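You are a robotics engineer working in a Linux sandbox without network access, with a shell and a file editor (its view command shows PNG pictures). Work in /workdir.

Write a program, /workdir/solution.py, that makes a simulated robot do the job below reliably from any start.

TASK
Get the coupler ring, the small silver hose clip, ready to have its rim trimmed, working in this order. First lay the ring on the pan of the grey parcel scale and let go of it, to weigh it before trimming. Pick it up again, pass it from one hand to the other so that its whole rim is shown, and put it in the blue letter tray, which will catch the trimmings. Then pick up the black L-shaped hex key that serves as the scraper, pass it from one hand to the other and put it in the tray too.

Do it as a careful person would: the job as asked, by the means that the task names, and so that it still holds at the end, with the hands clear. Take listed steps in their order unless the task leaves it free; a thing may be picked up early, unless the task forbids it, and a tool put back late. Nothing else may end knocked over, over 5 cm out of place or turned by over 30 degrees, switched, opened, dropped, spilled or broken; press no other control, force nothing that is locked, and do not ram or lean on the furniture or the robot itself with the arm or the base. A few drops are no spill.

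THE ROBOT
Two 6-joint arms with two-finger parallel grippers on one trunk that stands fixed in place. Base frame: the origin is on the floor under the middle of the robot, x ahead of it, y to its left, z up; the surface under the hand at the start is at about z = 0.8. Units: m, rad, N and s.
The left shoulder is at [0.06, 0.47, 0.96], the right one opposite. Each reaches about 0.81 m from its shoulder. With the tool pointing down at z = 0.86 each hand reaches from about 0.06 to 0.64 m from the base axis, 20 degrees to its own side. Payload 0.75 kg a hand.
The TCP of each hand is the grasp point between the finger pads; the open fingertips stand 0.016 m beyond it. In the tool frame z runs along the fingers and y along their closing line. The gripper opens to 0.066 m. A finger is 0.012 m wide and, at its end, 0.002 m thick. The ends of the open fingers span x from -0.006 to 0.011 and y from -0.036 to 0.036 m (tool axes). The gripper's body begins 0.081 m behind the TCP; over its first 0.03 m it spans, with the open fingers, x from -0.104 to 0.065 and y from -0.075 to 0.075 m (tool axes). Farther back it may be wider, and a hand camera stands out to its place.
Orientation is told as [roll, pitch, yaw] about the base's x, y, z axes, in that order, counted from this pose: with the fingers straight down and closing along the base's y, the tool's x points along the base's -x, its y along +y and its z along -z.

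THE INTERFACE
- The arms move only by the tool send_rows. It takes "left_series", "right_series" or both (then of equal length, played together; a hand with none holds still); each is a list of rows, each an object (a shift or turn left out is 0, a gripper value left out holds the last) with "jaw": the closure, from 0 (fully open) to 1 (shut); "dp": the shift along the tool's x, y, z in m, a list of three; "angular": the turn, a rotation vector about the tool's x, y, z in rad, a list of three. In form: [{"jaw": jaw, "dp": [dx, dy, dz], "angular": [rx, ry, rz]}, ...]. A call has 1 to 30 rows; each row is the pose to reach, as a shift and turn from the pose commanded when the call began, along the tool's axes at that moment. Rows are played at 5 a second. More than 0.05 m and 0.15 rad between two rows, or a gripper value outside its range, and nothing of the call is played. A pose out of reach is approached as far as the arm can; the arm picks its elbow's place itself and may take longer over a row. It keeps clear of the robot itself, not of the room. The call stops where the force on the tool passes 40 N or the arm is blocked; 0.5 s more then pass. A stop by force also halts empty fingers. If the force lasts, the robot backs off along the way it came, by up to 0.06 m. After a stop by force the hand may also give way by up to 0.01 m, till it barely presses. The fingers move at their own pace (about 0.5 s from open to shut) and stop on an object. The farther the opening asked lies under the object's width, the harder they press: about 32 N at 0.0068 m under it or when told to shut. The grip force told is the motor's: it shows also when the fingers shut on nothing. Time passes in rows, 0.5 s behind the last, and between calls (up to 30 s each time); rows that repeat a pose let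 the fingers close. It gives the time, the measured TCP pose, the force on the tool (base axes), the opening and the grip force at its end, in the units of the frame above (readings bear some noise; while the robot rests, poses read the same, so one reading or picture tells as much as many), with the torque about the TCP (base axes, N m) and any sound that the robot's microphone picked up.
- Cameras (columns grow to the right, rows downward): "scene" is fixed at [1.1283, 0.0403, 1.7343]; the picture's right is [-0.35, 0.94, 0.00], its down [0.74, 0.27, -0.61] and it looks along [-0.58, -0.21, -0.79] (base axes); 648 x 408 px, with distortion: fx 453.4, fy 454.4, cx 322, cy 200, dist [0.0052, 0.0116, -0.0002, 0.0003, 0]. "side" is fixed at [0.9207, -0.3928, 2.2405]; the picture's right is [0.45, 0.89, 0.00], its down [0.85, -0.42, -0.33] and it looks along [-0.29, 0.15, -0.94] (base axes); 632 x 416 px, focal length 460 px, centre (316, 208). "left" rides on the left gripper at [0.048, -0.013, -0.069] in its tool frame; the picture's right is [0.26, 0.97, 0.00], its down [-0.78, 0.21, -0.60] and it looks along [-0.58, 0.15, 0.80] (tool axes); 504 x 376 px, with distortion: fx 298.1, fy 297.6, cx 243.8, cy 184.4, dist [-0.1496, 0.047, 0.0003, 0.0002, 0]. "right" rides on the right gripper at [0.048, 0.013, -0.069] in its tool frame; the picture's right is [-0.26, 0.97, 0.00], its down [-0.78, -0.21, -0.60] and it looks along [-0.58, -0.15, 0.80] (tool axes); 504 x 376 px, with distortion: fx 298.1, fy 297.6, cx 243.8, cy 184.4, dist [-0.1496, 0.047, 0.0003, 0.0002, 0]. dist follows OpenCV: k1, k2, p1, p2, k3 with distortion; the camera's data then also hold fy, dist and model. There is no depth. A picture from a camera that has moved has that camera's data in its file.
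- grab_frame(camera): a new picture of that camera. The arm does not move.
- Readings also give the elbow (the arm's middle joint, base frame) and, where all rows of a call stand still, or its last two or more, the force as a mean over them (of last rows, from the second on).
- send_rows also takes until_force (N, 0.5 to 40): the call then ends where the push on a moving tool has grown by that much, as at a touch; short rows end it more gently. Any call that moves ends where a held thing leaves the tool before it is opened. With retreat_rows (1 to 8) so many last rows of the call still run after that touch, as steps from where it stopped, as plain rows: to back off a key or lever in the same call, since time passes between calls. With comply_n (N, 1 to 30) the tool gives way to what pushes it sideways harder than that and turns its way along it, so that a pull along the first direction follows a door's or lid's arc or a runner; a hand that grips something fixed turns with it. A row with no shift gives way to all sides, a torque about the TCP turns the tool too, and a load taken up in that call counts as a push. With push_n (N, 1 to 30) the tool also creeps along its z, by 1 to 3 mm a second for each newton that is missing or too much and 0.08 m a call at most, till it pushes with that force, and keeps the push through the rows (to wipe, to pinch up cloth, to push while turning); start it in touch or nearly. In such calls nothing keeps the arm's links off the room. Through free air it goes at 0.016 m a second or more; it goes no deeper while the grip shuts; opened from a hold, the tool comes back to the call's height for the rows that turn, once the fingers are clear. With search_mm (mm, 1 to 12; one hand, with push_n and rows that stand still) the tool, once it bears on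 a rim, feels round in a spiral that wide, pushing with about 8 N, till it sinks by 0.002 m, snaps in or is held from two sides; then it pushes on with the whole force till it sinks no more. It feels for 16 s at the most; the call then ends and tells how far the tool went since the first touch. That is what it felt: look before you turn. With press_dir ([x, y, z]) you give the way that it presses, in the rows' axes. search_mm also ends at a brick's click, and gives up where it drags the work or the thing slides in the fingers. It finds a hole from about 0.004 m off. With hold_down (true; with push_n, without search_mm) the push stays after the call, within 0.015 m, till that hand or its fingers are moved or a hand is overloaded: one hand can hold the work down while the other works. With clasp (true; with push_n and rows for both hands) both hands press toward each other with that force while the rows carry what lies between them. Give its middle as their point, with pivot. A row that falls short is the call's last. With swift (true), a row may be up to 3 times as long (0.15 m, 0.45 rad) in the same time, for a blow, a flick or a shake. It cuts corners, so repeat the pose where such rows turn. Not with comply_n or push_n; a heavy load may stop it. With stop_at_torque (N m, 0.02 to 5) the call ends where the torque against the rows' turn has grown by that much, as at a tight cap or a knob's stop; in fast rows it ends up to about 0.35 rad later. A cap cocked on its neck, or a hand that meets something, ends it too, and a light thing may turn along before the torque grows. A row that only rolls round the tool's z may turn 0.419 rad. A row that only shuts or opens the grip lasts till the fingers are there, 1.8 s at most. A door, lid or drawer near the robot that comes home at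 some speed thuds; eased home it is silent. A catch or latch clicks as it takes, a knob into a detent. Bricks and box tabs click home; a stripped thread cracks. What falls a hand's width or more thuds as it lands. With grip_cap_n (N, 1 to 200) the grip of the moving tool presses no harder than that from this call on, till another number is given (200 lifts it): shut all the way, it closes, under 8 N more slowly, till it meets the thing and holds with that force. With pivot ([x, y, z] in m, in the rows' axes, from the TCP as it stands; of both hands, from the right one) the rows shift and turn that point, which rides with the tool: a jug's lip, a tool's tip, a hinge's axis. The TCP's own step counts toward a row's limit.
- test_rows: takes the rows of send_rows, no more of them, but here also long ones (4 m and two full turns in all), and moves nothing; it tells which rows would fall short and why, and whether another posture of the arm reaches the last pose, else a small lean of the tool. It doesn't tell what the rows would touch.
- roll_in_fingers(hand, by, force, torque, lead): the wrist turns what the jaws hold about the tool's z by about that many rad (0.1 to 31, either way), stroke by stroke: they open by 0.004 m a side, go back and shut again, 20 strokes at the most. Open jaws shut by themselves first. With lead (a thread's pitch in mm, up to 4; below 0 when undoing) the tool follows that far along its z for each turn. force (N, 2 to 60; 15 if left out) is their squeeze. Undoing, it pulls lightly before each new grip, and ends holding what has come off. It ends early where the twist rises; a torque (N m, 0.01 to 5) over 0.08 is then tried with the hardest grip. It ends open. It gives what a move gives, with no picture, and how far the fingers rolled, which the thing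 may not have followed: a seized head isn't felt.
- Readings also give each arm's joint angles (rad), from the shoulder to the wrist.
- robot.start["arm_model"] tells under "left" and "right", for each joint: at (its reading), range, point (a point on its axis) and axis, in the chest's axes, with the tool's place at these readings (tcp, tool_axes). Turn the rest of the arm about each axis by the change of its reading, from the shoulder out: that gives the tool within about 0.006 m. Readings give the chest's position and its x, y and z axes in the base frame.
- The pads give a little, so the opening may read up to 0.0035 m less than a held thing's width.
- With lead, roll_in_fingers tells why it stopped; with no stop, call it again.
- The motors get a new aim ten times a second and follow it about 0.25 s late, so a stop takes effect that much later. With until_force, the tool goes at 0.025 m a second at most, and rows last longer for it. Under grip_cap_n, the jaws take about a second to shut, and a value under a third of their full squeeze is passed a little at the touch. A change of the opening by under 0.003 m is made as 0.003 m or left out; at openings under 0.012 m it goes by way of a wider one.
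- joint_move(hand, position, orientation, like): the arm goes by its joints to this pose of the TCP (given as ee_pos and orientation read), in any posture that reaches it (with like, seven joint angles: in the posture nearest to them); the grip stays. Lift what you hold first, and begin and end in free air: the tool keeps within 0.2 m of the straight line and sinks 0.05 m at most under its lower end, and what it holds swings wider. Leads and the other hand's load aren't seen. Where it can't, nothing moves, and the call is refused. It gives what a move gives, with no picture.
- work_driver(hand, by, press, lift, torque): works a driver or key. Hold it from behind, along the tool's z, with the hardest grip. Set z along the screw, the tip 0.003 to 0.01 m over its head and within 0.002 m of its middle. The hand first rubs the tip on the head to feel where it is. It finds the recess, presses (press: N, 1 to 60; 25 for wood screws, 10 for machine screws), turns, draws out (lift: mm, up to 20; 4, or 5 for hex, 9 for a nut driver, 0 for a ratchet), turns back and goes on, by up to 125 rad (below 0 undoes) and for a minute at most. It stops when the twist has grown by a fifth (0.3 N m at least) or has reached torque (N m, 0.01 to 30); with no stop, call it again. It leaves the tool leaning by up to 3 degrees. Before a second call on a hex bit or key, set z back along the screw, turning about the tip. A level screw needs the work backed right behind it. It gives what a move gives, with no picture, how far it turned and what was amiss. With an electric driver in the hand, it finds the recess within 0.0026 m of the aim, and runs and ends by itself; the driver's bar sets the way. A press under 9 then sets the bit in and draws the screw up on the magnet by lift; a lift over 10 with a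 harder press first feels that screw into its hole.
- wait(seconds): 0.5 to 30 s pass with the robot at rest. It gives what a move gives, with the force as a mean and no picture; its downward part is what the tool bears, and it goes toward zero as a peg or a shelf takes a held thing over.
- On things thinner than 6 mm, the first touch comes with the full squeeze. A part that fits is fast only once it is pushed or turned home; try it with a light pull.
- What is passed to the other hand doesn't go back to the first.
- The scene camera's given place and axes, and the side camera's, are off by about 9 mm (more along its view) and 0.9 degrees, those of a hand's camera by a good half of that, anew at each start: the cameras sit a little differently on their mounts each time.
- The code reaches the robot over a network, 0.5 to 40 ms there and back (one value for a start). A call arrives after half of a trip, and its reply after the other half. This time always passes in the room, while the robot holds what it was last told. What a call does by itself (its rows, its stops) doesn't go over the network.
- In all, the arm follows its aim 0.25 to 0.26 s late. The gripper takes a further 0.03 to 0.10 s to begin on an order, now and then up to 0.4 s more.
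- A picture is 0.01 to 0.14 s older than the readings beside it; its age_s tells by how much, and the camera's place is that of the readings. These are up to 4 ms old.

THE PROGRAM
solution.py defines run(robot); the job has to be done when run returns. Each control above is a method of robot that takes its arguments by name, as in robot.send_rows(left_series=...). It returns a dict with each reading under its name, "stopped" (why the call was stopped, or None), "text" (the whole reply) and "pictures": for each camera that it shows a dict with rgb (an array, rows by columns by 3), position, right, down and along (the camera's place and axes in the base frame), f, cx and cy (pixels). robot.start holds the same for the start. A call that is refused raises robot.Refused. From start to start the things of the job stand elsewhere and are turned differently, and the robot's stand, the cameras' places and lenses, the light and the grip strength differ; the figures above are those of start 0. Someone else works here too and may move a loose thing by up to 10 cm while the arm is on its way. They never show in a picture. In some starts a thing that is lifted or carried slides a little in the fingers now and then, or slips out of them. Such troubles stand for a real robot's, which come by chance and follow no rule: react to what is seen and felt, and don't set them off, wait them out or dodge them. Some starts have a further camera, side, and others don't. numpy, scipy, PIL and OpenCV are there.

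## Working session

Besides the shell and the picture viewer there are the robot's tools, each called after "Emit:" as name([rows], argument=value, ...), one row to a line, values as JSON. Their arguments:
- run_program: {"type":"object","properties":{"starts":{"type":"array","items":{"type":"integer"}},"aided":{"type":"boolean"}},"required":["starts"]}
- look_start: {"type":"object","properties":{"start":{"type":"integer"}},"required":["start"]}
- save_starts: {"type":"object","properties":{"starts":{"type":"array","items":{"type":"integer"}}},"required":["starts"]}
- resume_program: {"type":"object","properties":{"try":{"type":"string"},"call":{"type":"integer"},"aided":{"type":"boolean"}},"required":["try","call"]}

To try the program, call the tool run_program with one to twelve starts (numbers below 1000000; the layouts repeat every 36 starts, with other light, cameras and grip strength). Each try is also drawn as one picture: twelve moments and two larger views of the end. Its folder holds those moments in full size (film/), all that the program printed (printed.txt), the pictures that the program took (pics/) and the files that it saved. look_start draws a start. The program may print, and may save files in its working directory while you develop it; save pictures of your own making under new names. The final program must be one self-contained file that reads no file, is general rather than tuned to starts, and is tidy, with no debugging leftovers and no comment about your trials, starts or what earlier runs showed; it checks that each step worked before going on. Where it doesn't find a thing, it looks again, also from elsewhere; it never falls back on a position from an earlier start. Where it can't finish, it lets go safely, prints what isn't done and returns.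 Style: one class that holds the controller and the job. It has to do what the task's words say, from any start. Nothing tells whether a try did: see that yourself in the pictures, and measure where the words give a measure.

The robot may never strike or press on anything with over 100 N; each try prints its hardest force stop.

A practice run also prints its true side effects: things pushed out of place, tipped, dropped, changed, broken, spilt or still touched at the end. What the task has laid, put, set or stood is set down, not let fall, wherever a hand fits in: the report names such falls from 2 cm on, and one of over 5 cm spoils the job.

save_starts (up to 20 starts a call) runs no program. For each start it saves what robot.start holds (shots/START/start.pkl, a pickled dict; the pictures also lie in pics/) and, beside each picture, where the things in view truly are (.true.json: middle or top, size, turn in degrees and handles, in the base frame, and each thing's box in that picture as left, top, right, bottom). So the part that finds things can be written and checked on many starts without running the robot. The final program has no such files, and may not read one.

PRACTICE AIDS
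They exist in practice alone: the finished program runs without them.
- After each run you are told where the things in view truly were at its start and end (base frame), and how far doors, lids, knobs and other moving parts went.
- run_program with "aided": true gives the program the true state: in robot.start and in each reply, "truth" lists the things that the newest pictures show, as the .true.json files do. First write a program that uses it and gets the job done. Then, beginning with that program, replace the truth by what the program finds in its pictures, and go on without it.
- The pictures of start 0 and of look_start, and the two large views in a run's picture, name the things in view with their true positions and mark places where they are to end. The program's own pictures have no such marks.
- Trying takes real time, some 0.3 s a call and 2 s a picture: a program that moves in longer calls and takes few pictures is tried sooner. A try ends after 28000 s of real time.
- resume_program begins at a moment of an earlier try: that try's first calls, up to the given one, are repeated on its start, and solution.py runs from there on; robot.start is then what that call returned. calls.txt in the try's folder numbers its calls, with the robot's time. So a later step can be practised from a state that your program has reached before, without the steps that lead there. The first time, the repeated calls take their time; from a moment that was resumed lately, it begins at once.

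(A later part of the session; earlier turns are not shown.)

Emit:
run_program(starts=[13,16,18,19,20,21,22,23,24,25], aided=true)

```text
start 13: the program ran to its end; ended at 452 s after 296 calls; force stops 0; side effects: none; picture: runs/015_start13/film.png
truly, at the start (base frame, m): hose clip middle [0.246, 0.017, 0.806], turned 51.0 degrees; parcel scale pan top [0.372, -0.32, 0.818], turned -90.0 degrees; rack letter tray top [0.71, -0.23, 0.804], turned -123.0 degrees; hex key middle [0.235, -0.15, 0.802], turned 78.0 degrees; parcel scale tare button middle [0.268, -0.375, 0.819], slid to -0.0 (shut 0.0, open 0.002); parcel scale middle [0.354, -0.32, 0.809], turned -90.0 degrees
truly, at the end (base frame, m): hose clip middle [0.621, -0.178, 0.809], turned -158.0 degrees; parcel scale pan top [0.372, -0.32, 0.818], turned -90.0 degrees; rack letter tray top [0.709, -0.229, 0.804], turned -123.0 degrees; hex key middle [0.619, -0.265, 0.806], turned -21.0 degrees; parcel scale tare button middle [0.268, -0.375, 0.819], slid to -0.0 (shut 0.0, open 0.002); parcel scale middle [0.354, -0.32, 0.809], turned -90.0 degrees
truly, parts that move: parcel scale tare button slides from 0 (shut) to 2 (open) mm: -0 at the start, -0 to -0 on the way, -0 at the end; station start button slides from 0 (shut) to 4 (open) mm: -0 at the start, -0 to -0 on the way, -0 at the end; station stop button slides from 0 (shut) to 4 (open) mm: -0 at the start, -0 to -0 on the way, -0 at the end; station emergency stop slides from 0 (shut) to 7 (open) mm: 0 at the start, 0 to 0 on the way, 0 at the end; direction switch turns from 0 (shut) to 90 (open) degrees: 0 at the start, 0 to 0 on the way, 0 at the end
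108 Trouble in passing the ring and putting it in the tray: the left hand doesn't settle over the ring
129 Trouble in passing the ring and putting it in the tray: the left hand met something above the ring

start 16: the program ran to its end; ended at 286 s after 180 calls; force stops 0; side effects: none; picture: runs/015_start16/film.png
truly, at the start (base frame, m): hose clip middle [0.313, 0.136, 0.806], turned -107.0 degrees; parcel scale pan top [0.343, -0.193, 0.818], turned -90.0 degrees; rack letter tray top [0.674, -0.093, 0.804], turned 135.0 degrees; hex key middle [0.357, -0.032, 0.802], turned 140.0 degrees; parcel scale middle [0.325, -0.193, 0.809], turned -90.0 degrees; parcel scale tare button middle [0.239, -0.248, 0.819], slid to -0.0 (shut 0.0, open 0.002); letter tray middle [0.674, -0.093, 0.832], turned 135.0 degrees
truly, at the end (base frame, m): hose clip middle [0.627, -0.211, 0.809], turned -71.0 degrees; parcel scale pan top [0.343, -0.193, 0.818], turned -90.0 degrees; rack letter tray top [0.677, -0.091, 0.804], turned 135.0 degrees; hex key middle [0.588, -0.15, 0.806], turned -6.0 degrees; parcel scale tare button middle [0.239, -0.248, 0.819], slid to -0.0 (shut 0.0, open 0.002); parcel scale middle [0.325, -0.193, 0.809], turned -90.0 degrees
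truly, parts that move: parcel scale tare button slides from 0 (shut) to 2 (open) mm: -0 at the start, -0 to -0 on the way, -0 at the end; station start button slides from 0 (shut) to 4 (open) mm: -0 at the start, -0 to -0 on the way, -0 at the end; direction switch turns from 0 (shut) to 90 (open) degrees: 0 at the start, 0 to 0 on the way, 0 at the end

start 18: the program ran to its end; ended at 279 s after 174 calls; force stops 0; side effects: none; picture: runs/015_start18/film.png
truly, at the start (base frame, m): hose clip middle [0.251, -0.049, 0.806], turned 13.0 degrees; parcel scale pan top [0.343, -0.256, 0.818], turned -90.0 degrees; rack letter tray top [0.731, -0.099, 0.804], turned -23.0 degrees; hex key middle [0.302, 0.069, 0.802], turned -154.0 degrees; parcel scale middle [0.325, -0.256, 0.809], turned -90.0 degrees; parcel scale tare button middle [0.239, -0.311, 0.819], slid to -0.0 (shut 0.0, open 0.002)
truly, at the end (base frame, m): hose clip middle [0.665, -0.2, 0.809], turned -119.0 degrees; parcel scale pan top [0.343, -0.256, 0.818], turned -90.0 degrees; rack letter tray top [0.734, -0.1, 0.804], turned -23.0 degrees; hex key middle [0.611, -0.14, 0.806], turned -120.0 degrees; parcel scale tare button middle [0.239, -0.311, 0.819], slid to -0.0 (shut 0.0, open 0.002); parcel scale middle [0.325, -0.256, 0.809], turned -90.0 degrees
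truly, parts that move: parcel scale tare button slides from 0 (shut) to 2 (open) mm: -0 at the start, -0 to -0 on the way, -0 at the end; station stop button slides from 0 (shut) to 4 (open) mm: -0 at the start, -0 to -0 on the way, -0 at the end; station start button slides from 0 (shut) to 4 (open) mm: -0 at the start, -0 to -0 on the way, -0 at the end; direction switch turns from 0 (shut) to 90 (open) degrees: 0 at the start, 0 to 0 on the way, 0 at the end; main switch turns from 0 (shut) to 90 (open) degrees: 90 at the start, 90 to 90 on the way, 90 at the end

start 19: the program ran to its end; ended at 268 s after 176 calls; force stops 0; side effects: none; picture: runs/015_start19/film.png
truly, at the start (base frame, m): hose clip middle [0.243, 0.127, 0.806], turned -17.0 degrees; parcel scale pan top [0.343, -0.123, 0.818], turned -90.0 degrees; rack letter tray top [0.618, 0.13, 0.804], turned 166.0 degrees; hex key middle [0.351, 0.107, 0.802], turned 70.0 degrees; parcel scale middle [0.325, -0.123, 0.809], turned -90.0 degrees; parcel scale tare button middle [0.239, -0.178, 0.819], slid to -0.0 (shut 0.0, open 0.002); letter tray middle [0.618, 0.13, 0.832], turned 166.0 degrees
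truly, at the end (base frame, m): hose clip middle [0.579, 0.13, 0.809], turned 70.0 degrees; parcel scale pan top [0.343, -0.123, 0.818], turned -90.0 degrees; rack letter tray top [0.614, 0.127, 0.804], turned 166.0 degrees; hex key middle [0.611, 0.226, 0.806], turned -20.0 degrees; parcel scale tare button middle [0.239, -0.178, 0.819], slid to -0.0 (shut 0.0, open 0.002); parcel scale middle [0.325, -0.123, 0.809], turned -90.0 degrees
truly, parts that move: parcel scale tare button slides from 0 (shut) to 2 (open) mm: -0 at the start, -0 to -0 on the way, -0 at the end; station stop button slides from 0 (shut) to 4 (open) mm: -0 at the start, -0 to -0 on the way, -0 at the end; station start button slides from 0 (shut) to 4 (open) mm: -0 at the start, -0 to -0 on the way, -0 at the end; station emergency stop slides from 0 (shut) to 7 (open) mm: 0 at the start, 0 to 0 on the way, 0 at the end; direction switch turns from 0 (shut) to 90 (open) degrees: 0 at the start, 0 to 0 on the way, 0 at the end; main switch turns from 0 (shut) to 90 (open) degrees: 90 at the start, 90 to 90 on the way, 90 at the end

start 20: the program ran to its end; ended at 412 s after 250 calls; force stops 4, the hardest at 40 N; side effects: none; picture: runs/015_start20/film.png
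truly, at the start (base frame, m): hose clip middle [0.443, 0.068, 0.806], turned 133.0 degrees; parcel scale pan top [0.343, -0.199, 0.818], turned -90.0 degrees; rack letter tray top [0.683, -0.154, 0.804], turned -167.0 degrees; hex key middle [0.405, -0.061, 0.802], turned 155.0 degrees; parcel scale middle [0.325, -0.199, 0.809], turned -90.0 degrees; parcel scale tare button middle [0.239, -0.254, 0.819], slid to -0.0 (shut 0.0, open 0.002)
truly, at the end (base frame, m): hose clip middle [0.59, -0.089, 0.809], turned 53.0 degrees; parcel scale pan top [0.343, -0.199, 0.818], turned -90.0 degrees; rack letter tray top [0.676, -0.151, 0.804], turned -167.0 degrees; hex key middle [0.679, -0.28, 0.806], turned 27.0 degrees; parcel scale tare button middle [0.239, -0.254, 0.819], slid to -0.0 (shut 0.0, open 0.002); parcel scale middle [0.325, -0.199, 0.809], turned -90.0 degrees
truly, parts that move: parcel scale tare button slides from 0 (shut) to 2 (open) mm: -0 at the start, -0 to -0 on the way, -0 at the end; station start button slides from 0 (shut) to 4 (open) mm: -0 at the start, -0 to -0 on the way, -0 at the end; station stop button slides from 0 (shut) to 4 (open) mm: -0 at the start, -0 to -0 on the way, -0 at the end; direction switch turns from 0 (shut) to 90 (open) degrees: 0 at the start, 0 to 0 on the way, 0 at the end; station emergency stop slides from 0 (shut) to 7 (open) mm: 0 at the start, 0 to 0 on the way, 0 at the end; main switch turns from 0 (shut) to 90 (open) degrees: 90 at the start, 90 to 90 on the way, 90 at the end
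87 Trouble in passing the ring and putting it in the tray: it found no way there; nothing moved
93 Trouble in passing the ring and putting it in the tray: the left arm was stopped on its way
162 Trouble in passing the key and putting it in the tray: the left hand shut to 0.0000 m, so not on the key

start 21: the program ran to its end; ended at 293 s after 182 calls; force stops 4, the hardest at 40 N; side effects: none; picture: runs/015_start21/film.png
truly, at the start (base frame, m): hose clip middle [0.332, 0.057, 0.806], turned 155.0 degrees; parcel scale pan top [0.388, -0.22, 0.818], turned -90.0 degrees; rack letter tray top [0.706, -0.185, 0.804], turned -38.0 degrees; hex key middle [0.258, -0.025, 0.802], turned 103.0 degrees; parcel scale middle [0.37, -0.22, 0.809], turned -90.0 degrees; parcel scale tare button middle [0.284, -0.275, 0.819], slid to -0.0 (shut 0.0, open 0.002); letter tray middle [0.706, -0.185, 0.832], turned -38.0 degrees
truly, at the end (base frame, m): hose clip middle [0.645, -0.28, 0.809], turned -138.0 degrees; parcel scale pan top [0.388, -0.22, 0.818], turned -90.0 degrees; rack letter tray top [0.708, -0.188, 0.804], turned -37.0 degrees; hex key middle [0.626, -0.226, 0.806], turned 32.0 degrees; parcel scale tare button middle [0.284, -0.275, 0.819], slid to -0.0 (shut 0.0, open 0.002); parcel scale middle [0.37, -0.22, 0.809], turned -90.0 degrees
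truly, parts that move: parcel scale tare button slides from 0 (shut) to 2 (open) mm: -0 at the start, -0 to -0 on the way, -0 at the end; station emergency stop slides from 0 (shut) to 7 (open) mm: 0 at the start, 0 to 0 on the way, 0 at the end; station stop button slides from 0 (shut) to 4 (open) mm: -0 at the start, -0 to -0 on the way, -0 at the end; station start button slides from 0 (shut) to 4 (open) mm: -0 at the start, -0 to -0 on the way, -0 at the end

start 22: the program ran to its end; ended at 272 s after 169 calls; force stops 0; side effects: none; picture: runs/015_start22/film.png
truly, at the start (base frame, m): hose clip middle [0.296, 0.06, 0.806], turned -47.0 degrees; parcel scale pan top [0.343, -0.222, 0.818], turned -90.0 degrees; rack letter tray top [0.702, -0.183, 0.804], turned -138.0 degrees; hex key middle [0.399, -0.047, 0.802], turned -132.0 degrees; parcel scale middle [0.325, -0.222, 0.809], turned -90.0 degrees; parcel scale tare button middle [0.239, -0.277, 0.819], slid to -0.0 (shut 0.0, open 0.002)
truly, at the end (base frame, m): hose clip middle [0.635, -0.216, 0.809], turned 89.0 degrees; parcel scale pan top [0.343, -0.222, 0.818], turned -90.0 degrees; rack letter tray top [0.702, -0.182, 0.804], turned -138.0 degrees; hex key middle [0.614, -0.154, 0.806], turned 6.0 degrees; parcel scale tare button middle [0.239, -0.277, 0.819], slid to -0.0 (shut 0.0, open 0.002); parcel scale middle [0.325, -0.222, 0.809], turned -90.0 degrees
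truly, parts that move: parcel scale tare button slides from 0 (shut) to 2 (open) mm: -0 at the start, -0 to -0 on the way, -0 at the end; station stop button slides from 0 (shut) to 4 (open) mm: -0 at the start, -0 to -0 on the way, -0 at the end; station start button slides from 0 (shut) to 4 (open) mm: -0 at the start, -0 to -0 on the way, -0 at the end; station emergency stop slides from 0 (shut) to 7 (open) mm: 0 at the start, 0 to 0 on the way, 0 at the end; direction switch turns from 0 (shut) to 90 (open) degrees: 0 at the start, 0 to 0 on the way, 0 at the end; main switch turns from 0 (shut) to 90 (open) degrees: 90 at the start, 90 to 90 on the way, 90 at the end

start 23: the program ran to its end; ended at 694 s after 415 calls; force stops 4, the hardest at 40 N; side effects: none; picture: runs/015_start23/film.png
truly, at the start (base frame, m): hose clip middle [0.296, 0.239, 0.806], turned 132.0 degrees; parcel scale pan top [0.393, -0.012, 0.818], turned -90.0 degrees; rack letter tray top [0.712, 0.11, 0.804], turned -158.0 degrees; hex key middle [0.447, 0.151, 0.802], turned -157.0 degrees; parcel scale tare button middle [0.289, -0.067, 0.819], slid to -0.0 (shut 0.0, open 0.002); parcel scale middle [0.375, -0.012, 0.809], turned -90.0 degrees
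truly, at the end (base frame, m): hose clip middle [0.62, 0.176, 0.809], turned 73.0 degrees; parcel scale pan top [0.393, -0.012, 0.818], turned -90.0 degrees; rack letter tray top [0.716, 0.107, 0.804], turned -157.0 degrees; hex key middle [0.638, 0.195, 0.806], turned 8.0 degrees; parcel scale tare button middle [0.289, -0.067, 0.819], slid to -0.0 (shut 0.0, open 0.002)
truly, parts that move: parcel scale tare button slides from 0 (shut) to 2 (open) mm: -0 at the start, -0 to -0 on the way, -0 at the end; direction switch turns from 0 (shut) to 90 (open) degrees: 0 at the start, 0 to 0 on the way, 0 at the end; main switch turns from 0 (shut) to 90 (open) degrees: 90 at the start, 90 to 90 on the way, 90 at the end; station start button slides from 0 (shut) to 4 (open) mm: -0 at the start, -0 to -0 on the way, -0 at the end
31 Trouble in weighing the ring: the right hand shut to 0.0000 m, so not on the ring
56 Trouble in weighing the ring: the right hand met something above the ring
70 Trouble in weighing the ring: the ring is no longer where it was
92 Trouble in weighing the ring: the right hand met something above the ring
106 Trouble in weighing the ring: the ring is no longer where it was
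119 Trouble in weighing the ring: the ring is no longer where it was
140 Trouble in weighing the ring: the right hand shut to 0.0000 m, so not on the ring
256 Trouble in passing the key and putting it in the tray: the right hand shut to 0.0000 m, so not on the key
280 Trouble in passing the key and putting it in the tray: the right hand shut to 0.0000 m, so not on the key
308 Trouble in passing the key and putting it in the tray: the right hand shut to 0.0000 m, so not on the key

start 24: the program ran to its end; ended at 409 s after 283 calls; force stops 0; side effects: none; picture: runs/015_start24/film.png
truly, at the start (base frame, m): hose clip middle [0.23, 0.15, 0.806], turned 172.0 degrees; parcel scale pan top [0.343, -0.068, 0.818], turned -90.0 degrees; rack letter tray top [0.665, 0.168, 0.804], turned 116.0 degrees; hex key middle [0.367, 0.089, 0.802], turned 159.0 degrees; parcel scale middle [0.325, -0.068, 0.809], turned -90.0 degrees; parcel scale tare button middle [0.239, -0.123, 0.819], slid to -0.0 (shut 0.0, open 0.002)
truly, at the end (base frame, m): hose clip middle [0.629, 0.197, 0.809], turned -67.0 degrees; parcel scale pan top [0.343, -0.069, 0.818], turned -90.0 degrees; rack letter tray top [0.666, 0.166, 0.804], turned 116.0 degrees; hex key middle [0.547, 0.122, 0.806], turned -39.0 degrees; parcel scale tare button middle [0.239, -0.124, 0.819], slid to -0.0 (shut 0.0, open 0.002); parcel scale middle [0.325, -0.069, 0.809], turned -90.0 degrees
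truly, parts that move: parcel scale tare button slides from 0 (shut) to 2 (open) mm: -0 at the start, -0 to -0 on the way, -0 at the end; direction switch turns from 0 (shut) to 90 (open) degrees: 0 at the start, 0 to 0 on the way, 0 at the end; station start button slides from 0 (shut) to 4 (open) mm: -0 at the start, -0 to -0 on the way, -0 at the end; main switch turns from 0 (shut) to 90 (open) degrees: 90 at the start, 90 to 90 on the way, 90 at the end; station stop button slides from 0 (shut) to 4 (open) mm: -0 at the start, -0 to -0 on the way, -0 at the end; station emergency stop slides from 0 (shut) to 7 (open) mm: 0 at the start, 0 to 0 on the way, 0 at the end
129 Trouble in passing the key and putting it in the tray: the right hand shut to 0.0000 m, so not on the key
150 Trouble in passing the key and putting it in the tray: the right hand shut to 0.0000 m, so not on the key
171 Trouble in passing the key and putting it in the tray: the right hand shut to 0.0000 m, so not on the key
190 Trouble in passing the key and putting it in the tray: the right hand shut to 0.0000 m, so not on the key
214 Trouble in passing the key and putting it in the tray: the right hand shut to 0.0000 m, so not on the key

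start 25: the program ran to its end; ended at 342 s after 202 calls; force stops 2, the hardest at 40 N; side effects: none; picture: runs/015_start25/film.png
truly, at the start (base frame, m): hose clip middle [0.436, 0.087, 0.806], turned -114.0 degrees; parcel scale pan top [0.393, -0.22, 0.818], turned -90.0 degrees; rack letter tray top [0.679, -0.228, 0.804], turned 14.0 degrees; hex key middle [0.424, -0.028, 0.802], turned 129.0 degrees; parcel scale tare button middle [0.289, -0.275, 0.819], slid to -0.0 (shut 0.0, open 0.002); parcel scale middle [0.375, -0.22, 0.809], turned -90.0 degrees; letter tray middle [0.679, -0.228, 0.832], turned 14.0 degrees
truly, at the end (base frame, m): hose clip middle [0.64, -0.207, 0.809], turned 55.0 degrees; parcel scale pan top [0.393, -0.22, 0.818], turned -90.0 degrees; rack letter tray top [0.684, -0.226, 0.804], turned 15.0 degrees; hex key middle [0.649, -0.303, 0.806], turned 85.0 degrees; parcel scale tare button middle [0.289, -0.275, 0.819], slid to -0.0 (shut 0.0, open 0.002); parcel scale middle [0.375, -0.22, 0.809], turned -90.0 degrees
truly, parts that move: parcel scale tare button slides from 0 (shut) to 2 (open) mm: -0 at the start, -0 to -0 on the way, -0 at the end; station emergency stop slides from 0 (shut) to 7 (open) mm: 0 at the start, 0 to 0 on the way, 0 at the end; station stop button slides from 0 (shut) to 4 (open) mm: -0 at the start, -0 to -0 on the way, -0 at the end; station start button slides from 0 (shut) to 4 (open) mm: -0 at the start, -0 to -0 on the way, -0 at the end; barcode scanner trigger turns from 0 (shut) to 12 (open) degrees: -0 at the start, -0 to -0 on the way, -0 at the end
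16 Trouble in weighing the ring: the ring is no longer where it was
```

```bash
cd /workdir; wc -l src/*.py solution.py; ls runs | tail -20; cat src/a_geometry.py src/a_kinematics.py
```

```text
   140 src/a_geometry.py
    90 src/a_kinematics.py
   276 src/b_vision.py
   167 src/c_finders.py
    67 src/d_grips.py
   747 src/e_job.py
  1564 solution.py
  3051 total
013_start11
013_start4
013_start5
013_start6
014_start0
014_start12
014_start13
014_start14
014_start15
014_start17
015_start13
015_start16
015_start18
015_start19
015_start20
015_start21
015_start22
015_start23
015_start24
015_start25
"""Weighs the hose clip, then passes it and the hex key from hand to hand into the letter tray.

Poses are 4x4 matrices in the base frame; units are m, rad, N and s. The fixed camera gives rough
places, and each hand's own camera guides its fingers over the last centimetres.
"""
from itertools import product
from types import SimpleNamespace

import cv2
import numpy as np
from scipy.ndimage import gaussian_filter1d, map_coordinates
from scipy.spatial import cKDTree
from scipy.spatial.transform import Rotation

HANDS = ("left", "right")
OTHER = {"left": "right", "right": "left"}
SIDE = {"left": 1, "right": -1}
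UP = np.array([0.0, 0.0, 1.0])

# The arms.
SHOULDER = {"left": np.array([0.06, 0.47, 0.96]), "right": np.array([0.06, -0.47, 0.96])}
UPPER_ARM, FOREARM, WRIST_TO_TCP = 0.3059, 0.3, 0.1997
MAX_STRETCH = 0.6025
FINGERS_DOWN = np.diag([-1.0, 1.0, -1.0])
FULL_OPENING = 0.066
TIP_Z = 0.0166
PAD_X = (-0.00115, 0.00865)
PAD_MIDDLE = 0.0035
PLATE_EDGE, PLATE_Z = 0.178, 0.828
# How far an aim has to lead each joint to move it up (first row) and down against its friction.
JOINT_LAG = np.array([[0.004, 0.033, 0.012, 0.007, 0.005, 0.004], [-0.003, 0.0, -0.005, -0.006, -0.008, -0.004]])
LAG_SPREAD = np.array([0.005, 0.025, 0.01, 0.008, 0.008, 0.01])
JOINT_TOPS = np.array([np.inf, np.inf, -0.1, 3.03, 2.19, 3.03])

# The things.
TABLE_Z = 0.8
RING_RADIUS, RING_WALL, RING_BAND, RING_HEIGHT = 0.0203, 0.0009, 0.009, 0.012
KEY_LONG, KEY_SHORT, KEY_BEND, KEY_THICK = 0.0925, 0.0335, 0.007, 0.005
SCALE_SIZE = np.array([0.22, 0.17, 0.018])
TRAY_SIZE = np.array([0.343, 0.251, 0.065])
TRAY_FLOOR = 0.004
PAN_MIDDLE, PAN_HALF = np.array([0.018, 0.0, 0.0]), np.array([0.07, 0.073])
TRAY_INNER_HALF = np.array([0.165, 0.12])
KEY_GIVER_AT, KEY_RECEIVER_AT = 0.017, 0.052
KEY_ROLL = np.pi / 6

# The job.
MEETING_POINT = np.array([0.42, 0.0, 0.97])
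CARRY_X, CARRY_Z = 0.37, 0.925
DOWN_STEP = 0.004
TOO_COSTLY = 30
ATTEMPTS = 12
SEARCHES = 4
# Level parts of the directions from which a spot is looked at.
SLANTS = np.array([[0.0, 0.0], [-0.42, -0.42], [-0.42, 0.42]])


# ---------------------------------------------------------------- geometry

def unit(vector):
    vector = np.asarray(vector, float)
    return vector / (np.linalg.norm(vector, axis=-1, keepdims=True) + 1e-12)


def turn(x=0.0, y=0.0, z=0.0):
    return Rotation.from_rotvec([x, y, z]).as_matrix()


def rotation_vector(rotation):
    return Rotation.from_matrix(rotation).as_rotvec()


def pose_of(position=(0, 0, 0), rotation=np.eye(3)):
    """One pose, or many from many positions or rotations."""
    pose = np.zeros(np.broadcast_shapes(np.shape(position)[:-1], np.shape(rotation)[:-2]) + (4, 4))
    pose[..., :3, :3], pose[..., :3, 3], pose[..., 3, 3] = rotation, position, 1
    return pose


def shifted(pose, shift):
    """The pose moved along the base's axes."""
    return pose_of(pose[..., :3, 3] + shift, pose[..., :3, :3])


def to_base(pose, points):
    origin = pose[:3, 3] if pose.ndim == 2 else pose[:, None, :3, 3]
    return np.asarray(points) @ np.swapaxes(pose[..., :3, :3], -1, -2) + origin


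def to_local(pose, points):
    return (np.asarray(points) - pose[:3, 3]) @ pose[:3, :3]


def distance(pose, other):
    return np.linalg.norm(pose[:3, 3] - other[:3, 3])


def near(place, others):
    """How many of the other places lie within a few centimetres of this one, seen from above."""
    return sum(np.linalg.norm((place - other)[:2]) < 0.05 for other in others)


def angle_between(poses, other):
    trace = (poses[..., :3, :3] * other[:3, :3]).sum((-1, -2))
    return np.arccos(np.clip((trace - 1) / 2, -1, 1))


def yaw_of(vector):
    return np.arctan2(vector[1], vector[0])


def levelled(pose, pivot):
    """The pose, turned about a point the shortest way that stands its z axis upright."""
    normal = pose[:3, 2] * np.sign(pose[2, 2])
    rotation = turn(*unit(np.cross(normal, UP)) * np.arccos(min(normal[2], 1.0)))
    return pose_of(pivot + rotation @ (pose[:3, 3] - pivot), rotation @ pose[:3, :3])


def beyond(pose, half, points):
    """How far points lie outside an oblong about a pose; below zero inside it."""
    return (np.abs(to_local(pose, points)[..., :2]) - half).max(-1)


def excess(value, scale):
    """A cost that is zero up to zero and 1 at the scale."""
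    return (np.maximum(value, 0) / scale) ** 2


def grid(*axes):
    return np.stack(np.meshgrid(*axes, indexing="ij"), -1).reshape(-1, len(axes))


def span(half, step):
    count = int(round(half / step))
    return np.arange(-count, count + 1) * step


def nearest_first(half, step):
    return np.array(sorted(span(half, step), key=abs))


# ---------------------------------------------------------------- the arms
# Joint angles: waist, upper arm's rise, elbow, forearm roll, wrist bend, hand roll.

def wrist_vector(hand, poses):
    return poses[..., :3, 3] - WRIST_TO_TCP * poses[..., :3, 2] - SHOULDER[hand]


def joints_for(hand, poses):
    """Joint angles, elbow up, for one tool pose or many."""
    def angle_about(axis, start, end):
        return np.arctan2((np.cross(start, end) * axis).sum(-1), (start * end).sum(-1))

    wrist, fingers = wrist_vector(hand, poses), poses[..., :3, 2]
    waist = np.arctan2(wrist[..., 1], wrist[..., 0])
    rise = np.arcsin(unit(wrist)[..., 2])
    length = np.clip(np.linalg.norm(wrist, axis=-1), 0.05, UPPER_ARM + FOREARM - 1e-6)
    upper = rise + np.arccos((UPPER_ARM ** 2 + length ** 2 - FOREARM ** 2) / (2 * UPPER_ARM * length))
    fore = rise - np.arccos((FOREARM ** 2 + length ** 2 - UPPER_ARM ** 2) / (2 * FOREARM * length))
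    forearm = np.stack([np.cos(waist) * np.cos(fore), np.sin(waist) * np.cos(fore), np.sin(fore)], -1)
    hinge = unit(np.cross(forearm, fingers))
    return np.stack([waist, upper, fore - upper, angle_about(forearm, np.cross(UP, wrist), hinge),
                     np.arccos(np.clip((forearm * fingers).sum(-1), -1, 1)),
                     angle_about(fingers, hinge, poses[..., :3, 1])], -1)


def pose_for(hand, joints):
    waist, upper, elbow, forearm_roll, bend, roll = joints
    upper_arm = turn(z=waist) @ turn(y=-upper)
    forearm = upper_arm @ turn(y=-elbow)
    tool = forearm @ turn(x=forearm_roll) @ turn(y=bend + np.pi / 2) @ turn(z=roll)
    return pose_of(SHOULDER[hand] + UPPER_ARM * upper_arm[:, 0] + FOREARM * forearm[:, 0] + WRIST_TO_TCP * tool[:, 2], tool)


def pulled_in(hand, pose, stretch=MAX_STRETCH):
    """The pose, drawn level towards the shoulder as far as the arm needs to reach it."""
    wrist = wrist_vector(hand, pose)
    level = wrist * [1, 1, 0]
    over = np.linalg.norm(level) - np.sqrt(max(stretch ** 2 - wrist[2] ** 2, 0.0))
    return shifted(pose, -unit(level) * max(over, 0.0))


def tool_rotation(heading, tilt=0.0, lean=0.0):
    """Fingers down with the camera behind them, tilted towards the heading, leant to its left."""
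    return turn(z=heading) @ turn(y=-tilt) @ turn(x=lean) @ FINGERS_DOWN


def strain(hand, poses):
    """The cost of tool poses near or past the arm's limits."""
    joints = joints_for(hand, poses)
    stretch = np.linalg.norm(wrist_vector(hand, poses), axis=-1)
    return (excess(stretch - 0.585, 0.012) + excess(stretch - 0.599, 0.0007) + excess(0.27 - stretch, 0.01)
            + excess(np.abs(joints[..., 3]) - 2.2, 0.1) + excess(np.abs(joints[..., 5]) - 2.6, 0.06)
            + excess(joints[..., 4] - 2.0, 0.03) + excess(0.35 - joints[..., 4], 0.04))


def joint_path(hand, start, goal):
    """Joint angles along the way: straight if the tool turns little, else evenly in the joints."""
    share = np.linspace(0, 1, 61)[:, None]
    if angle_between(start, goal) > 0.35 or distance(start, goal) > 0.2:
        return joints_for(hand, start) * (1 - share) + joints_for(hand, goal) * share
    turns = Rotation.from_rotvec(share * rotation_vector(goal[:3, :3] @ start[:3, :3].T)).as_matrix()
    return joints_for(hand, pose_of(start[:3, 3] * (1 - share) + goal[:3, 3] * share, turns @ start[:3, :3]))


def rows_along(start, poses):
    """Poses for the rows that follow a dense way from the start, slowing down towards its end."""
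    rows = [start]
    for pose in poses:
        left = distance(pose, poses[-1]) + 0.3 * angle_between(pose, poses[-1])
        size = max(distance(pose, rows[-1]) / 0.03, angle_between(pose, rows[-1]) / 0.09)
        if size > np.clip(left / 0.08, 0.4, 1) or pose is poses[-1]:
            step, parts = np.linalg.inv(rows[-1]) @ pose, int(size / 1.6) + 1
            rows += [rows[-1] @ pose_of(step[:3, 3] * share, turn(*rotation_vector(step[:3, :3]) * share))
                     for share in np.arange(1, parts + 1) / parts]
    return rows[1:]


def finger_points(opening):
    """Points on the fingers' surfaces, in the tool frame; the first four are the tips."""
    return np.array([[x, side * (opening / 2 + 0.002 + 0.43 * back), TIP_Z - back]
                     for back in (0, 0.015, 0.03, 0.045) for side in (-1, 1)
                     for x in (PAD_X[0] - 0.35 * back, PAD_X[1] + 0.2 * back)])


BODY_POINTS = np.vstack([grid([-0.03, 0.03], span(0.075, 0.015), [-0.081]),
                         grid([-0.104, -0.085, -0.065, 0.048, 0.065], [-0.022, 0, 0.022], [-0.081]),
                         grid([-0.104, 0.065], [-0.022, 0.022], [-0.111]),
                         grid([0.04, 0.056], [-0.02, 0, 0.02], [-0.062])])
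```

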